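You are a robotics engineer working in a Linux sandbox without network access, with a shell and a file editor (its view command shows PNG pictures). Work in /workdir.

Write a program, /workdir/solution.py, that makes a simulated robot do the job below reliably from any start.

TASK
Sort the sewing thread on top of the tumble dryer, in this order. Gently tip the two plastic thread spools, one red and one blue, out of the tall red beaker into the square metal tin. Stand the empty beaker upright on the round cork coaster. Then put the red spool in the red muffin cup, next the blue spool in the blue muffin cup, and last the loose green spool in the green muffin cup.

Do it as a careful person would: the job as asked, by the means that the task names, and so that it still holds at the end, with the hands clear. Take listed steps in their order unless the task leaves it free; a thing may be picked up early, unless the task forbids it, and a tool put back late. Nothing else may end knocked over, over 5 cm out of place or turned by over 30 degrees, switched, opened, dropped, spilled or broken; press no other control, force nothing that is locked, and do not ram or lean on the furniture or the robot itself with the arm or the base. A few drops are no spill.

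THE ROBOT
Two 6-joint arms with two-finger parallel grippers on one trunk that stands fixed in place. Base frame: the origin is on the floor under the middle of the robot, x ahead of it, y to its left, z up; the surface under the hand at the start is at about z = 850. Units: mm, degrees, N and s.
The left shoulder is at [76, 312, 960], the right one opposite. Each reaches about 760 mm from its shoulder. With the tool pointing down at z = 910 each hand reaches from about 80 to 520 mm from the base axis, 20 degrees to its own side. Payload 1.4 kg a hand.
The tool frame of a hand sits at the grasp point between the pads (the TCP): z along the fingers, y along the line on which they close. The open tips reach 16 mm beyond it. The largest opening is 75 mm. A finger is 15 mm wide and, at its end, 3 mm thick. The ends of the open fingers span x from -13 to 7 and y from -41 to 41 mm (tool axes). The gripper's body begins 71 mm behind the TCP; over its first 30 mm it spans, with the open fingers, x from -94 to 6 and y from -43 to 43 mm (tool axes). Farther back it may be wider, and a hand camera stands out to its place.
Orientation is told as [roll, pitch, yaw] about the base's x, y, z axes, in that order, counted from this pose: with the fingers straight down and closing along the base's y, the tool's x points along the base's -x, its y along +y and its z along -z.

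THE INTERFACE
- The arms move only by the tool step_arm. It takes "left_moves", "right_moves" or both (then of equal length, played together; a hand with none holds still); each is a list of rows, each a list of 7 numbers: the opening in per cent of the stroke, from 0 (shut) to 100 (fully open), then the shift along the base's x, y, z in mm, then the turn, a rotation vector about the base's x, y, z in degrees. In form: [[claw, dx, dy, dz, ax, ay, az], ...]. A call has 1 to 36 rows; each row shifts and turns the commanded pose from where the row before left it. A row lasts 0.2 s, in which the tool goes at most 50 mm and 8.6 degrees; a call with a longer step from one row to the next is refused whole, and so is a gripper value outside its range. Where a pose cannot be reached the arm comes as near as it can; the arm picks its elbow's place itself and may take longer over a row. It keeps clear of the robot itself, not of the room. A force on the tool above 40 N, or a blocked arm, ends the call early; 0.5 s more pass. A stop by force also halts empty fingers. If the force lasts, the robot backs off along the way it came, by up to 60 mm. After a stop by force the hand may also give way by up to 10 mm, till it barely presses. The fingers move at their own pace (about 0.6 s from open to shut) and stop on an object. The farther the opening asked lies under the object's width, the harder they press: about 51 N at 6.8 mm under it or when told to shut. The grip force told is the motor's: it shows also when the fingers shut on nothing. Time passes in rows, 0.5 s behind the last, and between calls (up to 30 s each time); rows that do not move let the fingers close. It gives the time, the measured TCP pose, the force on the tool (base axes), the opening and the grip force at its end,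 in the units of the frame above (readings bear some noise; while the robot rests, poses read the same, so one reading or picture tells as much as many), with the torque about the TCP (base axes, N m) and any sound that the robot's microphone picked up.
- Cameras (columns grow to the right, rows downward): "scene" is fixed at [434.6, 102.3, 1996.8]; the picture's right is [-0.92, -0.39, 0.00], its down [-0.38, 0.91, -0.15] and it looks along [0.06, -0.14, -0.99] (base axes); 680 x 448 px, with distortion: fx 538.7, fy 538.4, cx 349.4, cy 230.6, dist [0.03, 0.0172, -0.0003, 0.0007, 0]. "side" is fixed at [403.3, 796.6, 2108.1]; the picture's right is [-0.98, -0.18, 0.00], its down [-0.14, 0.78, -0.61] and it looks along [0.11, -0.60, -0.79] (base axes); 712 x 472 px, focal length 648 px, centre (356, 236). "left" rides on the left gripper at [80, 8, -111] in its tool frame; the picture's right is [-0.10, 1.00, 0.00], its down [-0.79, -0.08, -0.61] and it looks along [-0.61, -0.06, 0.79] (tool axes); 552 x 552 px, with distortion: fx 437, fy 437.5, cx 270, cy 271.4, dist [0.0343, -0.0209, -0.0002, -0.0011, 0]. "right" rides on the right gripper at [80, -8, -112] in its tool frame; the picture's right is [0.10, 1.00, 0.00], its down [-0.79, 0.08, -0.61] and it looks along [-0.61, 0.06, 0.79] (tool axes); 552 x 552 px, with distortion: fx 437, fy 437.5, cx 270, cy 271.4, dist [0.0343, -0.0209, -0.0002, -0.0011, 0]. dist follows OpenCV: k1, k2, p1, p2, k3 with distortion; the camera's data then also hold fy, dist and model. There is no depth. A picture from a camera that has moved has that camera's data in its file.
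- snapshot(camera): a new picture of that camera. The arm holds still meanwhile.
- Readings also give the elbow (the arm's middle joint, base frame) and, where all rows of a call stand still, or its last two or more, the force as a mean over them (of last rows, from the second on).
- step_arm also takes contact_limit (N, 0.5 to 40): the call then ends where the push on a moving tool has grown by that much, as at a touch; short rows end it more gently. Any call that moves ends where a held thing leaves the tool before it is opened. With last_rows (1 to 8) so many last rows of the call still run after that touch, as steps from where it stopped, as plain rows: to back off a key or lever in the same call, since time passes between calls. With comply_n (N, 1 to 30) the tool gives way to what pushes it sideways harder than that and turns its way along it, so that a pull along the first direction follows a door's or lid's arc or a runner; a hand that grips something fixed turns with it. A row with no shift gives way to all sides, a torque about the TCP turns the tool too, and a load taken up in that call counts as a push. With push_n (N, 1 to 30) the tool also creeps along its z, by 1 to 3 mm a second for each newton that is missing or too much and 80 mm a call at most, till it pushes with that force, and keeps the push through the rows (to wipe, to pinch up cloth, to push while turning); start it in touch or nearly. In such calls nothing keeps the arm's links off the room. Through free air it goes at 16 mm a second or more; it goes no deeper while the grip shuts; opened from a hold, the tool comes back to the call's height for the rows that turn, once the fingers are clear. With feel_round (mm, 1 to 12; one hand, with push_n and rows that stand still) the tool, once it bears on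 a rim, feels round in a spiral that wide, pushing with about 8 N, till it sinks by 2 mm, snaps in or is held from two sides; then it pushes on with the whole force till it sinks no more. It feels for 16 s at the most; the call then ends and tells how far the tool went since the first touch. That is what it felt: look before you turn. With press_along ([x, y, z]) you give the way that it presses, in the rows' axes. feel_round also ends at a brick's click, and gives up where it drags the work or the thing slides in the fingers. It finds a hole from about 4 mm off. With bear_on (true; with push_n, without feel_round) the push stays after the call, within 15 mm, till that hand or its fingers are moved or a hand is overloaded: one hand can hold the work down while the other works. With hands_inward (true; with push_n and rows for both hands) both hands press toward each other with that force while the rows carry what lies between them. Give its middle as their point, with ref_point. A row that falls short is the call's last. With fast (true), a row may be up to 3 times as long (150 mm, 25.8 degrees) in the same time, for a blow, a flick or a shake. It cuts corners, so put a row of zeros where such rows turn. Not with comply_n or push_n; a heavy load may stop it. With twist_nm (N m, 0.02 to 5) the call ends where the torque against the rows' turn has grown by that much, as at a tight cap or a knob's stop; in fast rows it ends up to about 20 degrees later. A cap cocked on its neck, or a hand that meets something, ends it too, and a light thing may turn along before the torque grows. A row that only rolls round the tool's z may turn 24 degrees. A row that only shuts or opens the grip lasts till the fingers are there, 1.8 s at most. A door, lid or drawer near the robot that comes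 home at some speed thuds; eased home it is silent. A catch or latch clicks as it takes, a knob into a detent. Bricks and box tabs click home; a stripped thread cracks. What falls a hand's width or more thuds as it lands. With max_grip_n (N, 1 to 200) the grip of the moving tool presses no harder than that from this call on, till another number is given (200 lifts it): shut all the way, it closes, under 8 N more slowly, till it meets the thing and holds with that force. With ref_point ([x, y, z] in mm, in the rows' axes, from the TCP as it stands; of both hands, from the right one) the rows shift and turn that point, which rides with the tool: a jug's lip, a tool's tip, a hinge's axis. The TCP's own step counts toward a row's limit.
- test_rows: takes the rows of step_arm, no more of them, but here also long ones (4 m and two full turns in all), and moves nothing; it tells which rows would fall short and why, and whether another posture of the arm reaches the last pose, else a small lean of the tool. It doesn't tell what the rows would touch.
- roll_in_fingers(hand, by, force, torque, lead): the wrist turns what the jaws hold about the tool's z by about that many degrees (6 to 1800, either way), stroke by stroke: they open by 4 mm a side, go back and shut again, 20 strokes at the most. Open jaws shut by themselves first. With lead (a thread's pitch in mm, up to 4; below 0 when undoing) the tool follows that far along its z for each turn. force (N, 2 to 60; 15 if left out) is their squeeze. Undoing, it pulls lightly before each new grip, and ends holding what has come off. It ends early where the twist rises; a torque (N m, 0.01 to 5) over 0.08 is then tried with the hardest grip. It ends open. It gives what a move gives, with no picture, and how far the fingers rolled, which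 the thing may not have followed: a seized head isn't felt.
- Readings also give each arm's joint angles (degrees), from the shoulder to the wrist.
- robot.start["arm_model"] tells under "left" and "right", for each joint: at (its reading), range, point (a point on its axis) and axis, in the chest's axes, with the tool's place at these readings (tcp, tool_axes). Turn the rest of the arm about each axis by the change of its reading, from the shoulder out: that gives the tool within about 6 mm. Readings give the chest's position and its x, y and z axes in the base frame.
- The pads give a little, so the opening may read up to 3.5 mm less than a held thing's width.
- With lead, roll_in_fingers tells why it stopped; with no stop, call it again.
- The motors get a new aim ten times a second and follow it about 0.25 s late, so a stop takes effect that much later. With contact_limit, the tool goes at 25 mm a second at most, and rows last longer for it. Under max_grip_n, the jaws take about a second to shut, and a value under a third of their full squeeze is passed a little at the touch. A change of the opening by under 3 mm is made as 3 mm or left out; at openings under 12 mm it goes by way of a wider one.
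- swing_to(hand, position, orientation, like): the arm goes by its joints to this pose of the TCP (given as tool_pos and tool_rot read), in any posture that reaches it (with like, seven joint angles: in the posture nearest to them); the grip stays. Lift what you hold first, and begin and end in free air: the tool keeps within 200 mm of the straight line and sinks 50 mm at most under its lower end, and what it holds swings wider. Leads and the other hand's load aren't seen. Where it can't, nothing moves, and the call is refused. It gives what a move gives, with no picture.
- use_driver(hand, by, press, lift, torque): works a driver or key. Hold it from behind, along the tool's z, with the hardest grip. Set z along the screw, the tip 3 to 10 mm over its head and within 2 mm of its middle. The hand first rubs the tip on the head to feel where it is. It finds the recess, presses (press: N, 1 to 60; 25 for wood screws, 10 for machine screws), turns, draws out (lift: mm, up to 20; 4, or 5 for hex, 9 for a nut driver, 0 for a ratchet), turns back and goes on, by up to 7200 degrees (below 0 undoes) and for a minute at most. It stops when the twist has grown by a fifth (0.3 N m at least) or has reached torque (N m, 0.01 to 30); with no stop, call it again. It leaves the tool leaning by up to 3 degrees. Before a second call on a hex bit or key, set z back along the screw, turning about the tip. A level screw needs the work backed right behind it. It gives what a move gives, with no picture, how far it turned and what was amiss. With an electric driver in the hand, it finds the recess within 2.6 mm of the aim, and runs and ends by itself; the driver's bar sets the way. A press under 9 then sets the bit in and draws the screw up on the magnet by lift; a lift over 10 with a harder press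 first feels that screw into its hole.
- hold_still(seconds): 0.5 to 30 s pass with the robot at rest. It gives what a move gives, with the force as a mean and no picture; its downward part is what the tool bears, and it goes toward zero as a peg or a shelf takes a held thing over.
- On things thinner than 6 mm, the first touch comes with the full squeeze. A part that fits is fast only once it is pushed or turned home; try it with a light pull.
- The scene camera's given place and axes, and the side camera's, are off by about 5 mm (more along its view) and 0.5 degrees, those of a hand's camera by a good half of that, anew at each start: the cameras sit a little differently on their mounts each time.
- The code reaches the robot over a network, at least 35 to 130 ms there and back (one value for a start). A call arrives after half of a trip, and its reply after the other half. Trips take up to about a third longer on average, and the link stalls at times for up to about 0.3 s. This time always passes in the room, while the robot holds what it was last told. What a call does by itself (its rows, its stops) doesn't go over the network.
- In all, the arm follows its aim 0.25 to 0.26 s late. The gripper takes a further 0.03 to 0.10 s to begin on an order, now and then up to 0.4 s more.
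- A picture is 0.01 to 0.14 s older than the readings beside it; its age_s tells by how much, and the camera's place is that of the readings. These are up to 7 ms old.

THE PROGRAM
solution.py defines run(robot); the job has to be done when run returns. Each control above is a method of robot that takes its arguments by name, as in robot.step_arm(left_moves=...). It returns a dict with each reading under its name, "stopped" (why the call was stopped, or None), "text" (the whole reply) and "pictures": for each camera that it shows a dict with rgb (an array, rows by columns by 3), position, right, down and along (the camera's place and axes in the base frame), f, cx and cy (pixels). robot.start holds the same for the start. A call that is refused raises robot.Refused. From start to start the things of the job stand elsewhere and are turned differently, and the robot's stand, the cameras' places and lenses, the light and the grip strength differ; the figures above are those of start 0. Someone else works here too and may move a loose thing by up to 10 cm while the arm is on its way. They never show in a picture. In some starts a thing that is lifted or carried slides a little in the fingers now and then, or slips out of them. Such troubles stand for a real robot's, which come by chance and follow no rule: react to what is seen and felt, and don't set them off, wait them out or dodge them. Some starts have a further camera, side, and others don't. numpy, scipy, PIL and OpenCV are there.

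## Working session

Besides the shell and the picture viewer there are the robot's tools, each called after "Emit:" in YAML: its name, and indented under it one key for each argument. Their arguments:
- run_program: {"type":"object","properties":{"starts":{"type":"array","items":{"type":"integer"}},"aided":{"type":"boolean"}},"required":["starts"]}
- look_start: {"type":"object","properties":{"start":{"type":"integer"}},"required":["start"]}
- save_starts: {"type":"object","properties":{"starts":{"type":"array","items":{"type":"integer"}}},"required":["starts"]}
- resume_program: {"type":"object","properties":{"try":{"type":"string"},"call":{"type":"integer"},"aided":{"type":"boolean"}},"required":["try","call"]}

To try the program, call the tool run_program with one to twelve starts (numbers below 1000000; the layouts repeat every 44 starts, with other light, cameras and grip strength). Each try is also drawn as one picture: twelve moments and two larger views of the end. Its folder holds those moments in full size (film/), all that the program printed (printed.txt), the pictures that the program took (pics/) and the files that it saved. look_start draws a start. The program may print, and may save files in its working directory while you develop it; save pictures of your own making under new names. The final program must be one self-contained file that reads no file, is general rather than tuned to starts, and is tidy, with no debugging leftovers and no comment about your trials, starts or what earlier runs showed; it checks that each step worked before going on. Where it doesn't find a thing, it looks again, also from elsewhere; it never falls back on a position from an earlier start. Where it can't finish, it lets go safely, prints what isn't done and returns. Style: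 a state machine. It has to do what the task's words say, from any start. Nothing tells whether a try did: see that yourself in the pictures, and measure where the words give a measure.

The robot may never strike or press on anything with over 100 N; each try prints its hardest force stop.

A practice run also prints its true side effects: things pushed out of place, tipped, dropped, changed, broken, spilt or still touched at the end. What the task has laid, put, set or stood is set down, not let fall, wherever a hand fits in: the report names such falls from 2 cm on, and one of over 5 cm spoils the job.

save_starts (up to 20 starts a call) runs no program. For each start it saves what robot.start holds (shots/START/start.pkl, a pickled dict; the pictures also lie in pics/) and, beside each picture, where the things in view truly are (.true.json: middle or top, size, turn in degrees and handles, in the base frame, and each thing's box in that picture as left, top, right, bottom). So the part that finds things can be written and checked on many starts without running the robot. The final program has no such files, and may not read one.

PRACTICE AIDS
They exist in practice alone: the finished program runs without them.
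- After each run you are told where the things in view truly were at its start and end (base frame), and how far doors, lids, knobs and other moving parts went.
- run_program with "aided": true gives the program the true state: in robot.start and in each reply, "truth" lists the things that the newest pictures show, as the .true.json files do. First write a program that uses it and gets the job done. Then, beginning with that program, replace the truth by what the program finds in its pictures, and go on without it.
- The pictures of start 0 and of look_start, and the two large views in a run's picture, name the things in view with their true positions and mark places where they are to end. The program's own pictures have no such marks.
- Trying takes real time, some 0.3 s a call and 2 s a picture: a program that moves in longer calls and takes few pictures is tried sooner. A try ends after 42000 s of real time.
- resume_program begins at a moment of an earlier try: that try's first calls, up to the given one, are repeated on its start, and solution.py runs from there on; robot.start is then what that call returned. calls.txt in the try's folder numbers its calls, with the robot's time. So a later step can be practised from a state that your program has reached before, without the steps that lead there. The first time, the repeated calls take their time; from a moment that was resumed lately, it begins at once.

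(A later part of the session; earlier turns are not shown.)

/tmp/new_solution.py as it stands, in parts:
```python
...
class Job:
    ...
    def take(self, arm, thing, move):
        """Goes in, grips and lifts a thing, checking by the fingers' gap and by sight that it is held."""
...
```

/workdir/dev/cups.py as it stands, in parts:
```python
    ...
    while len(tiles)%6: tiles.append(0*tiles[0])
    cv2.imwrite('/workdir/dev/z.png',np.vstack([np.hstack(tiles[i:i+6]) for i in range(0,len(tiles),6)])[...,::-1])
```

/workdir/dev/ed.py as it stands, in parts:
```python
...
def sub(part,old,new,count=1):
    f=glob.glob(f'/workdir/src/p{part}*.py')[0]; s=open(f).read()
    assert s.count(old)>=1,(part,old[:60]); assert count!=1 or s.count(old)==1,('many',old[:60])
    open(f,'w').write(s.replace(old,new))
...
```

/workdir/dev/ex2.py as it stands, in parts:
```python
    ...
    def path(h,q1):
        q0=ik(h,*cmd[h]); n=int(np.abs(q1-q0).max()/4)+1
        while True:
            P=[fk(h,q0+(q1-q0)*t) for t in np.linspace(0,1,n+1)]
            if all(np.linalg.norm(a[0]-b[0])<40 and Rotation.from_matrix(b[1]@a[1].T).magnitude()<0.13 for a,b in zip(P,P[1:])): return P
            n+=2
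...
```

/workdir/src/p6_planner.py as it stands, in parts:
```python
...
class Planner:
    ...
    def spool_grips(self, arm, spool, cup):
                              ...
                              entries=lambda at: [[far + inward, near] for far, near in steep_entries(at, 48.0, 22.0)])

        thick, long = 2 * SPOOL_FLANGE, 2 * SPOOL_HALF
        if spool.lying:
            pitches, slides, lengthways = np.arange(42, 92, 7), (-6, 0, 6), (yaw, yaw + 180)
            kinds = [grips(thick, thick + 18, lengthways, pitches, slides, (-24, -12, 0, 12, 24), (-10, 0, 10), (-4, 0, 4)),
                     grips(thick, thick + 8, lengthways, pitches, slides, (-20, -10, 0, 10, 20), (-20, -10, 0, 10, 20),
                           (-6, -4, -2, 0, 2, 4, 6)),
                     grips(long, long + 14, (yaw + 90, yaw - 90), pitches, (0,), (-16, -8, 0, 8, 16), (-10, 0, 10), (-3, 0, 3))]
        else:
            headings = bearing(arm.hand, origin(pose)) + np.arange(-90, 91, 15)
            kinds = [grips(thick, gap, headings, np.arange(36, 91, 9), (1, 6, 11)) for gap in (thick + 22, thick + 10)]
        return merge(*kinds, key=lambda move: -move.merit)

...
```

```bash
cd /workdir; cat src/p7*.py
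```

```text
# ----------------------------------------------------------------------------------------------
# The job
# ----------------------------------------------------------------------------------------------

GRIP_N = {"beaker": 25.0, "spool": 15.0, "tin": 40.0}
HELD_WIDTHS = {"beaker": [(56.0, 74.0)], "spool": [(18.0, 29.5), (34.0, 42.0)]}
POUR_TILTS = (124.0, 124.0, 140.0, 140.0, 148.0)
TIN_TOO_FAR, TIN_NEAR = 655.0, 585.0
SEARCH_SPOTS = np.array(grid([470.0, 690.0], [-260.0, 0.0, 240.0])).T
MOST_SETBACKS, MOST_RAKES = 14, 9


class Job:
    """The state machine. Each state is a method that does one step and returns the next state."""

    def __init__(self, robot):
        self.robot = robot
        self.scene = Scene(robot.start)
        self.planner = Planner(self.scene)
        self.arms = {hand: Arm(robot, self.scene, hand) for hand in SIDE}
        self.left, self.right = self.arms["left"], self.arms["right"]
        self.fixed_cameras = [name for name in robot.start["pictures"] if name not in SIDE]
        self.tipped_spools = [self.scene.spools["red"], self.scene.spools["blue"]]
        self.tipped, self.poured, self.stood, self.sorted = False, False, False, set()
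        self.pour_side, self.spilt = 0, []
        self.tin_offset = np.zeros(3)
        self.taken_by = {}
        self.count = Counter()

    def run(self):
        state = self.survey
        while state:
            try:
                state = state()
            except Exception as trouble:
                print("Setback:", trouble)
                self.count["setbacks"] += 1
                if state != self.give_up:
                    state = self.recover if self.count["setbacks"] <= MOST_SETBACKS else self.give_up
                elif self.count["setbacks"] > MOST_SETBACKS + 4:
                    state = self.report

    # What is left to do ------------------------------------------------------------------------

    @property
    def colour(self):
        """The colour of the next spool to sort, or None."""
        return next((colour for colour in COLOURS if colour not in self.sorted), None)

    def beaker_is_home(self):
        """Whether the beaker stands on the coaster; it has to be well centred before the job goes on."""
        scene = self.scene
        limit = 20.0 if self.stood else min(9.0 + 2.0 * self.count["stands"], COASTER_RADIUS - BEAKER_FOOT)
        return (scene.beaker.located and scene.coaster.located and not scene.beaker.missing
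                and norm(scene.spot(scene.beaker) - scene.spot(scene.coaster)) < limit)

    # Looking -----------------------------------------------------------------------------------

    def look(self, camera):
        """Takes a picture and returns the things that it shows."""
        picture = Picture(self.robot.snapshot(camera=camera)["pictures"][camera])
        arm = self.arms.get(camera)
        if arm and arm.held and not self.scene.review_hold(camera, picture, arm):
            thing = arm.held
            self.drop_from_mind(arm)
            raise Setback(f"the {thing.name} is not in the hand")
        return self.scene.update(camera, picture, self.arms)

    def inspect(self, arm, target, distance, avoid=()):
        """Looks at a point with a hand's camera; returns the things seen."""
        for move in islice(self.planner.viewpoints(arm, target, distance, avoid), 10):
            if self.travel(arm, move.joints, None if arm.held else STROKE):
                return self.look(arm.hand)
        return []

    def examine(self, arm, thing, distance):
        """Looks at a thing from near by, and from elsewhere if that doesn't show it."""
        places = []
        for _ in range(3):
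            self.find(thing)
            if thing in self.inspect(arm, origin(self.scene.pose(thing)), distance, places):
                return
            places.append(origin(arm.pose @ self.scene.eye(arm.hand)))
        self.find(thing)

    def seek(self, thing, spots):
        """Looks for a thing with all cameras, then over each spot; returns whether it was seen."""
        for arm in self.arms.values():
            self.park(arm)
        if any(thing in self.look(name) for name in [*self.fixed_cameras, *SIDE]):
            return True
        for spot in spots:
            for arm in sorted(self.arms.values(), key=lambda arm: norm(spot - arm_foot(arm.hand)[:2])):
                if not arm.held and norm(spot - arm_foot(arm.hand)[:2]) < 780:
                    if thing in self.inspect(arm, np.r_[spot, TOP], 340.0):
                        return True
                    self.park(arm)
        return False

    def find(self, thing):
        """Makes sure that a thing's place is known."""
        if thing.located and not thing.missing:
            return
        last = self.scene.spot(thing) if thing.located else thing.hint
        spots = SEARCH_SPOTS if last is None else [last, *sorted(SEARCH_SPOTS, key=lambda spot: norm(spot - last))]
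        if not self.seek(thing, spots):
            self.count["setbacks"] += 3
            raise Setback(f"the {thing.name} is nowhere to be seen")

    def confirm(self, arm, thing):
        """Checks from where the hand is that a thing is still in its place, or finds it anew."""
        if not any(thing in self.look(name) for name in [arm.hand, *self.fixed_cameras]):
            self.find(thing)

    # Moving ------------------------------------------------------------------------------------

    def travel(self, arm, joints, gap=None):
        """Goes by a clear route, if there is one, and sets an empty hand's opening on the way."""
        other = self.right if arm is self.left else self.left
        if origin(tool_pose(arm.hand, joints))[0] > HOME[0] + 30:
            self.park(other)
        route = self.planner.route(arm, joints, max(arm.gap, gap or 0.0))
        if route is None:
            return False
        if gap is not None:
            arm.claw = 100.0 * gap / STROKE
        arm.follow(route, STEADY if arm.held else BRISK)
        return True

    def park(self, arm):
        """Takes a hand up and back to its own side, from where its camera overlooks the top."""
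        side = SIDE[arm.hand]
        home = solve_joints(arm.hand, shift(HOME * [1, side, 1]) @ aim(-25.0 * side, 45.0 if arm.held else 58.0))[0]
        if not arm.is_at(home) and not self.travel(arm, home, None if arm.held else STROKE):
            arm.follow([np.clip(arm.joints + 20 * RAISE, JOINT_LOW, JOINT_HIGH), home], STEADY)

    def back_off(self, arm, length, skip=()):
        """Leaves a tight place upwards, or back along the fingers where that is clearer."""
        ways = [way[0] for way in steep_entries(arm.pose, length, 0.0)]
        arm.follow([self.planner.way_out(arm, ways, skip)], GENTLE)

    def line_up(self, arm, thing, plan):
        """Goes before the best move that plan() yields and looks from there, till the plan holds; None if none."""
        drift = np.inf
        for looks in range(6):
            for move in islice(plan(), 10):
                lookout = self.planner.lookout(arm, move, thing)
                if looks and (arm.is_at(lookout) or arm.is_behind(move.way[0])):
                    if move.gap is not None and abs(move.gap - arm.gap) > 3:
                        arm.open(move.gap)
                    return move
                if self.travel(arm, lookout, move.gap):
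                    break
            else:
                return None
            if looks >= 2 and drift < 8:
                return move
            arm.settle(lookout, 7.0)
            before = self.scene.spot(thing)
            self.confirm(arm, thing)
            drift = norm(self.scene.spot(thing) - before)
        raise Setback(f"the place of the {thing.name} doesn't settle")

    def go_in(self, arm, move):
        """Follows a move's way in, truing the arm up before the last stretch; returns the height missed."""
        for joints, within in zip([*move.way, move.joints], [5.0, 2.8, 2.3][-len(move.way) - 1:]):
            arm.follow([joints], GENTLE)
            arm.settle(joints, within)
        return arm.pose[2, 3] - move.pose[2, 3]

    def take(self, arm, thing, move):
        """Goes in, grips and lifts a thing, checking by the fingers' gap and by sight that it is held."""
        if self.go_in(arm, move) > (12.0 if thing is self.scene.beaker else 7.0):
            raise Setback(f"something is in the way of the grip on the {thing.name}")
        arm.close(GRIP_N[thing.kind])
        hold = inverse(arm.pose) @ self.scene.pose(thing)
        if not self.has_width(arm, thing):
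            raise Setback(f"the fingers missed the {thing.name}")
        arm.held, arm.hold = thing, seated(hold) if thing.kind == "spool" else shift(0.0, -hold[1, 3], 0.0) @ hold
        thing.located, self.taken_by[thing] = False, move
        self.back_off(arm, 30.0 if thing is self.scene.beaker else 50.0)
        self.check_hold(arm)
        self.look(arm.hand)

    def has_width(self, arm, thing):
        return any(low < arm.gap < high for low, high in HELD_WIDTHS[thing.kind])

    def check_hold(self, arm):
        if not self.has_width(arm, arm.held):
            raise Setback(f"the {arm.held.name} has slipped out of the fingers")

    def drop_from_mind(self, arm):
        """Notes that a thing has left the hand; a spool that did so by its cup may be in it."""
        scene, thing = self.scene, arm.held
        scene.lose(thing, origin(arm.pose))
        if thing.kind == "spool":
            thing.let_go = norm(thing.hint - scene.spot(scene.cups[thing.colour])) < 80
        arm.held = None

    def slide_tin(self, offset):
        """Pinches the tin's wall and slides it along the top; returns whether a hand could do so."""
        scene, tin = self.scene, self.scene.tin
        best = {arm: next(self.planner.tin_drags(arm, offset), None) for arm in self.arms.values() if not arm.held}
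        arm = max((arm for arm in best if best[arm]), key=lambda arm: best[arm].merit, default=None)
        move = arm and self.line_up(arm, tin, lambda: self.planner.tin_drags(arm, offset))
        if not move:
            return False
        if self.go_in(arm, move) > 8.0:
            raise Setback("something is in the way of the grip on the tin")
        start, riders = scene.spot(tin), [thing for thing in scene.things if scene.in_tin(thing)]
        arm.close(GRIP_N["tin"])
        gripped = origin(arm.pose)
        try:
            arm.follow(move.sequel, GENTLE)
            arm.settle(move.sequel[-1], 3.0)
        finally:
            self.tin_offset += (origin(arm.pose) - gripped) * [1, 1, 0]
            for thing in riders:
                scene.slide(thing, origin(arm.pose) - gripped, 7.0)
        expected = scene.spot(tin)
        arm.open(move.gap)
        self.back_off(arm, 50.0)
        self.park(arm)
        for name in [*self.fixed_cameras, *SIDE]:
            self.look(name)
        self.tin_offset[:2] += scene.spot(tin) - expected
        if norm(scene.spot(tin) - start) < 0.3 * norm(offset):
            raise Setback("the tin did not come along")
        return True

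    # States ------------------------------------------------------------------------------------

    def survey(self):
        for name in self.fixed_cameras:
            self.scene.update(name, Picture(self.robot.start["pictures"][name]), self.arms)
        for hand, arm in self.arms.items():
            self.scene.follow_hand(hand, Picture(self.robot.start["pictures"][hand]), arm)
            pose = read_pose(self.robot.start, hand)
            rises = np.linspace(0.0, max(TOP + 150.0 - pose[2, 3], 0.0), 6)[1:]
            arm.follow(solve_joints(hand, shift(rises[:, None] * UP) @ pose)[0], STEADY)
            self.park(arm)
        for name in [*self.fixed_cameras, *SIDE]:
            self.look(name)
        return self.take_stock

    def take_stock(self):
        """Makes sure that all places are known, and picks the first step that is still to be done."""
        scene = self.scene
        held = [arm.held for arm in self.arms.values()]
        for thing in scene.things:
            if thing.kind != "spool" and thing not in held:
                self.find(thing)
        if self.tipped:
            return self.check_pour
        if self.left.held:
            return self.stand_beaker if self.poured else self.pour
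        if not self.poured:
            far = norm(scene.spot(scene.tin) - arm_foot("right")[:2]) > TIN_TOO_FAR
            return self.draw_tin if far and self.count["draws"] < 2 else self.take_beaker
        if self.right.held:
            return self.put_spool
        if not self.beaker_is_home():
            self.stood = False
            return self.take_beaker
        self.stood = True
        if self.colour:
            return self.check_spool if scene.spools[self.colour].let_go else self.take_spool
        return self.return_tin if norm(self.tin_offset) > 20 and self.count["returns"] < 3 else self.finish

    def draw_tin(self):
        """Brings a far tin within reach; it is put back at the end."""
        self.count["draws"] += 1
        scene = self.scene
        offset = self.planner.tin_shift(min(TIN_NEAR, norm(scene.spot(scene.tin) - arm_foot("right")[:2]) - 50))
        if norm(offset) > 15:
            self.slide_tin(offset)
        return self.take_stock

    def take_beaker(self):
        """Grips the beaker from the side, after a close look at the coaster, which it will hide."""
        arm, beaker = self.left, self.scene.beaker
        if not self.scene.coaster.seen_near:
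            self.inspect(arm, origin(self.scene.pose(self.scene.coaster)), 250.0)
        self.examine(arm, beaker, 330.0)
        move = self.line_up(arm, beaker, lambda: self.planner.beaker_grips(arm))
        if not move:
            raise Setback("there is no way to grip the beaker")
        self.take(arm, beaker, move)
        return self.take_stock

    def pour(self):
        """Tips the beaker over the tin. Spools that jam come free when it is tipped to the other side, or farther."""
        arm, scene, attempt = self.left, self.scene, self.count["pours"]
        if attempt >= len(POUR_TILTS):
            print("The spools don't come out of the beaker.")
            return self.give_up
        sides = [-self.pour_side] if attempt else [-1, 1]
        choices = [(POUR_TILTS[attempt], sides), (POUR_TILTS[attempt] + 8, [-1, 1]), (POUR_TILTS[0], [-1, 1])]
        for _ in range(3):
            place, hold = scene.belief["tin"], arm.hold
            plans = ((tilts, path) for steepest, sides in choices for tilts in [np.arange(40.0, steepest + 1, 4.0)]
                     for path in islice(self.planner.pours(arm, tilts, sides), 10))
            tilts, path = next(((tilts, path) for tilts, path in plans if self.travel(arm, path[0])), (None, None))
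            if path is None:
                raise Setback("there is no way to tip the beaker over the tin")
            self.confirm(arm, scene.tin)
            if norm(scene.belief["tin"] - place) < 5 and arm.hold is hold:
                break
        else:
            raise Setback("the place of the tin doesn't settle")
        self.count["pours"] += 1
        self.tipped, self.pour_side = True, int(np.sign(scene.tool(arm.hand, path[0])[2, 1]))
        for spool in self.tipped_spools:
            scene.lose(spool, scene.spot(scene.tin))
        arm.follow(path[tilts <= 96], (12.0, 4.0))
        arm.settle(path[tilts <= 96][-1], 3.0)
        arm.follow(path[tilts > 96], TIPPING)
        arm.wait(1.0)
        self.back_off(arm, 50.0)
        self.check_hold(arm)
        return self.take_stock

    def check_pour(self):
        """Looks whether both spools have come out; one that seems to lie beside the tin is checked from near by."""
        scene = self.scene

        def is_out(spool):
            found = spool.located or self.seek(spool, [scene.spot(scene.tin)])
            return found and (scene.in_tin(spool) or spool in self.inspect(self.right, origin(scene.pose(spool)), 260.0))

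        self.poured, self.tipped = all(is_out(spool) for spool in self.tipped_spools), False
        self.spilt = [spool for spool in self.tipped_spools if self.poured and not scene.in_tin(spool)]
        return self.take_stock

    def stand_beaker(self):
        """Stands the beaker on the coaster, after a last look at that from beside it."""
        arm, scene = self.left, self.scene

        def stands():
            return self.planner.beaker_stands(arm, np.r_[scene.spot(scene.coaster), TOP + COASTER_HEIGHT])

        for stand in islice(stands(), 1):
            if any(self.travel(arm, move.joints) for move in islice(self.planner.beside(arm, stand.pose), 6)):
                self.confirm(arm, scene.coaster)
        move = self.line_up(arm, scene.coaster, stands)
        if not move:
            raise Setback("there is no way to stand the beaker on the coaster")
        self.count["stands"] += 1
        self.set_beaker_down(move)
        self.look(arm.hand)
        self.park(arm)
        self.confirm(arm, scene.beaker)
        if not self.beaker_is_home():
            raise Setback("the beaker is not in the middle of the coaster")
        return self.take_stock

    def set_beaker_down(self, move):
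        arm, beaker = self.left, self.scene.beaker
        self.go_in(arm, move)
        arm.follow([self.scene.joints(arm.hand, shift(-2.0 * UP) @ move.pose)[0]], GENTLE)
        self.check_hold(arm)
        self.scene.put(beaker, [*origin(arm.pose @ arm.hold)[:2], 0.0], shift((TOP + COASTER_HEIGHT) * UP), 4.0)
        arm.held = None
        arm.open(STROKE)
        back = [-LEAVE * unit(arm.pose[:3, 2] * [1, 1, steep]) for steep in (0.5, 1.0)]
        arm.follow([self.planner.way_out(arm, back, [beaker])], GENTLE)

    def take_spool(self):
        """Picks the next spool up, unless it first has to be freed from a wall or from the other."""
        arm, spool, cup = self.right, self.scene.spools[self.colour], self.scene.cups[self.colour]
        self.examine(arm, spool, 210.0)
        best = next(self.planner.spool_grips(arm, spool, cup), None)
        wanted = 1.0 - 2.0 * self.count[spool, "rakes"] if self.scene.in_tin(spool) else -np.inf
        if not best or best.merit < wanted:
            return self.free_spool
        move = self.line_up(arm, spool, lambda: self.planner.spool_grips(arm, spool, cup))
        if not move:
            return self.free_spool
        self.take(arm, spool, move)
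        return self.put_spool

    def free_spool(self):
        """Rakes a spool, or the one in its way, into the open; else draws the tin nearer."""
        scene, wanted = self.scene, self.scene.spools[self.colour]
        self.count[wanted, "rakes"] += 1
        if self.count[wanted, "rakes"] > MOST_RAKES:
            raise Setback(f"the {wanted.name} can't be freed")
        near = [spool for spool in scene.spools.values() if spool.located and norm(scene.spot(spool) - scene.spot(wanted)) < 70]
        options = []
        for gain, spool, way in self.planner.rake_ways(wanted, near)[:3]:
            for arm, bonus in ((self.right, 2.5), (self.left, 0.0)):
                move = next(self.planner.rakes(arm, spool, way), None)
                if move:
                    options.append((0.7 * gain + min(move.merit, 8.0) + bonus, arm, spool, way))
        if not options or self.count[wanted, "rakes"] % 4 == 0:
            return self.draw_tin if scene.in_tin(wanted) else self.take_spool
        _, arm, spool, way = max(options, key=lambda option: option[0])
        place = scene.spot(spool)
        move = self.line_up(arm, spool, lambda: self.planner.rakes(arm, spool, way) if norm(scene.spot(spool) - place) < 12 else [])
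        if move:
            self.go_in(arm, move._replace(room=0.0))
            arm.follow(move.sequel[:1], RAKING)
            arm.follow(move.sequel[1:], GENTLE)
            scene.slide(spool, 0.6 * RAKE_STROKE * way, 15.0)
            scene.belief.loosen("tin", [3.0, 3.0, 2.0])
        return self.take_spool

    def put_spool(self):
        """Lowers the held spool into its cup and lets go."""
        arm, scene, spool = self.right, self.scene, self.right.held
        cup, width = scene.cups[spool.colour], 2 * (SPOOL_FLANGE if arm.gap < 32 else SPOOL_HALF)
        move = self.line_up(arm, cup, lambda: self.planner.cup_drops(arm, cup, arm.hold, width))
        if not move:
            raise Setback(f"there is no way to reach into the {cup.name}")
        self.go_in(arm, move)
        self.check_hold(arm)
        self.drop_from_mind(arm)
        self.leave_cup(arm, move, width)
        return self.take_stock

    def leave_cup(self, arm, move, width):
        """Opens the fingers and draws them out; a cup that they have caught from inside is set back."""
        for _ in range(4):
            arm.open(width + RELEASE)
            arm.follow(move.way[::-1], GENTLE)
            arm.open(width + 4 * RELEASE)
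            if arm.gap > width + 3 * RELEASE:
                return
            arm.follow([*move.way, move.joints], GENTLE)
            with suppress(Setback):
                arm.open(width + 1.0)
            arm.follow(move.way[-1:], GENTLE)

    def check_spool(self):
        """Looks whether the spool that was let go shows in its cup and lies nowhere else; twice if in doubt."""
        arm, scene, spool, cup = self.right, self.scene, self.scene.spools[self.colour], self.scene.cups[self.colour]
        for distance in (230.0, 270.0):
            before, cup.filled = scene.spot(cup), False
            self.examine(arm, cup, distance)
            for name in self.fixed_cameras:
                self.look(name)
            if not (cup.filled or spool.located):
                self.seek(spool, [scene.spot(cup)])
            first = origin(arm.pose @ scene.eye(arm.hand))
            confirmed = spool.located and spool in self.inspect(arm, origin(scene.pose(spool)), 210.0, [first])
            if confirmed or spool.located and not (spool.missing or cup.filled):
                spool.let_go = False
                raise Setback(f"the {spool.name} has missed its cup")
            scene.lose(spool, scene.spot(cup))
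            if cup.filled and norm(scene.spot(cup) - before) < 10:
                break
        self.sorted.add(spool.colour)
        spool.sought = spool.let_go = False
        return self.take_stock

    def return_tin(self):
        self.count["returns"] += 1
        if not any(self.slide_tin(-share * self.tin_offset) for share in (1.0, 0.85, 0.6)):
            raise Setback("there is no way to put the tin back")
        return self.take_stock

    def finish(self):
        """Takes the hands clear, and looks whether all that was done still holds."""
        for arm in self.arms.values():
            self.park(arm)
        for name in [*self.fixed_cameras, "left"]:
            self.look(name)
        return self.report if self.beaker_is_home() else self.take_stock

    def recover(self):
        """Lets go of anything that isn't properly held, withdraws, and looks round."""
        for arm in self.arms.values():
            arm.wait(0.5)
            if arm.held and not self.has_width(arm, arm.held):
                self.drop_from_mind(arm)
            if arm.pose[2, 3] < TOP + 130:
                if not arm.held and arm.claw == 0:
                    arm.open(min(max(arm.gap + 8, 34.0), STROKE))
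                self.back_off(arm, 60.0)
            self.park(arm)
            arm.anchor()
        for thing in self.scene.things:
            if thing.located:
                self.scene.belief.loosen(thing.name, [3.0, 3.0, 0.0])
        for name in [*self.fixed_cameras, *SIDE]:
            self.look(name)
        return self.take_stock

    def give_up(self):
        """Sets down what is held where it was taken from, and takes the hands clear."""
        for arm in self.arms.values():
            if arm.held and self.has_width(arm, arm.held):
                move = self.taken_by[arm.held]
                self.travel(arm, self.scene.joints(arm.hand, shift(30 * UP) @ move.pose)[0])
                arm.follow([move.joints], GENTLE)
                arm.held = None
                arm.open(move.gap)
                arm.follow(move.way[::-1], GENTLE)
            arm.held = None
            self.park(arm)
        if norm(self.tin_offset) > 20:
            self.slide_tin(-self.tin_offset)
        return self.report

    def report(self):
        left = [] if self.poured else ["the spools are not tipped into the tin"]
        left += [f"the {spool.name} landed beside the tin" for spool in self.spilt]
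        left += [] if self.beaker_is_home() else ["the beaker is not on the coaster"]
        left += [f"the {colour} spool is not in its cup" for colour in COLOURS if colour not in self.sorted]
        left += [f"the {colour} spool can't be seen in its cup" for colour in self.sorted if not self.scene.cups[colour].filled]
        left += [] if norm(self.tin_offset) < 40 else ["the tin is not back in its place"]
        print("Not done: " + "; ".join(left) + "." if left else "Done.")


def run(robot):
    Job(robot).run()
```

```bash
cd /workdir; grep -n "def rake_ways" -A26 src/p6*.py; grep -n "RELEASE" src/*.py | head; cat dev/ed.py; cat dev/build.sh
```

```text
347:    def rake_ways(self, wanted, spools):
348-        """Spools and directions in which raking them gives the wanted spool more freedom, with that gain."""
349-        def worth():
350-            return sum(self.freedom(spool) * (1.0 if spool is wanted else 0.4) for spool in spools)
351-
352-        belief, now, found = self.scene.belief, worth(), []
353-        for spool in spools:
354-            block, place = belief.blocks[spool.name], belief[spool.name]
355-            for way in moved(turn(2, place[2]), ring(1.0, 0.0, 4 if spool.lying else 8)):
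356-                gains = []
357-                for share in (0.4, 1.0):
358-                    belief.mean[block[:2]] = place[:2] + share * RAKE_STROKE * way[:2]
359-                    gains.append(worth() - now)
360-                belief.mean[block] = place
361-                if min(gains) > 0.3:
362-                    found.append((np.mean(gains), spool, way))
363-        return sorted(found, key=lambda option: -option[0])
364-
365-    def rakes(self, arm, spool, way):
366-        """Yields poses from which a fingertip, set behind or on a spool, takes it along a direction."""
367-        pose = self.scene.pose(spool)
368-        floor, summit = np.sort(moved(pose, SKETCH["spool"])[:, 2])[[0, -1]]
369-
370-        def top(points):
371-            x, y, z = np.moveaxis(moved(inverse(pose), points), -1, 0)
372-            if not spool.lying:
373-                return np.where(np.hypot(x, y) < SPOOL_FLANGE + 1, summit, floor + 8)
src/p6_planner.py:11:GRIP_DEPTH, RELEASE, LEAVE, PRESS, RAKE_STROKE = 6.0, 6.0, 68.0, 2.5, 28.0
src/p6_planner.py:336:        balls = np.vstack([hand_balls(width + RELEASE), held_balls("spool", hold, -PRESS)])
src/p7_job.py:426:            arm.open(width + RELEASE)
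src/p7_job.py:428:            arm.open(width + 4 * RELEASE)
src/p7_job.py:429:            if arm.gap > width + 3 * RELEASE:
import glob
def sub(part,old,new,count=1):
    f=glob.glob(f'/workdir/src/p{part}*.py')[0]; s=open(f).read()
    assert s.count(old)>=1,(part,old[:60]); assert count!=1 or s.count(old)==1,('many',old[:60])
    open(f,'w').write(s.replace(old,new))
def between(part,a,b,new):
    f=glob.glob(f'/workdir/src/p{part}*.py')[0]; s=open(f).read()
    assert s.count(a)==1,(a,s.count(a)); i=s.index(a); j=s.index(b,i+len(a)) if b else len(s)
    open(f,'w').write(s[:i]+new+s[j:])
#!/bin/bash
# build.sh final | dev [extra files]
cd /workdir
if [ "$1" = final ]; then cat src/p*.py > solution.py; else shift; cat src/p*.py dev/hooks.py $(for f in "$@"; do echo dev/$f; done) > solution.py; fi
python3 -m py_compile solution.py && wc -l solution.py
```

```bash
cd /workdir/dev; cat > /tmp/e1.py <<'EOF'
import sys; sys.path.insert(0,'/workdir/dev')
from ed import *
sub(6,'pitches, (0,), (-16, -8, 0, 8, 16), (-10, 0, 10), (-3, 0, 3))]','pitches, (0,), (-16, -8, 0, 8, 16), (0,), (-3, 0, 3))]')
sub(7,'(34.0, 42.0)]}','(34.0, 44.0)]}')
sub(7,'''        if not best or best.merit < wanted:
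            return self.free_spool''','''        if not best or best.merit < wanted or self.count[spool, "misses"] >= 2:
            return self.free_spool''')
sub(7,'''        self.take(arm, spool, move)
        return self.put_spool''','''        self.count[spool, "misses"] += 1
        self.take(arm, spool, move)
        self.count[spool, "misses"] = 0
        return self.put_spool''')
sub(7,'''        self.count[wanted, "rakes"] += 1
''','''        self.count[wanted, "rakes"] += 1
        self.count[wanted, "misses"] = 0
''')
EOF
python3 /tmp/e1.py; cd /workdir; dev/build.sh final; cd dev; time python3 mock.py 2 7 2>&1 | tail -20
```

```text
1986 solution.py
Done.
2 BPStpctpctpc. ['lip 13 [-32.  -7.] flow -113', 'r d1 z31', 'b d1 z31', 'g d1 z37'] tin 0 calls 71 looks 38 t 169 cpu 4
Done.
7 BPStFtpctpctpc. ['lip 14 [ 9. 22.] flow 38', 'r d1 z31', 'b d0 z29', 'g d0 z29'] tin 0 calls 78 looks 40 t 182 cpu 9
real	0m13.400s
user	0m14.801s
sys	0m0.670s
```

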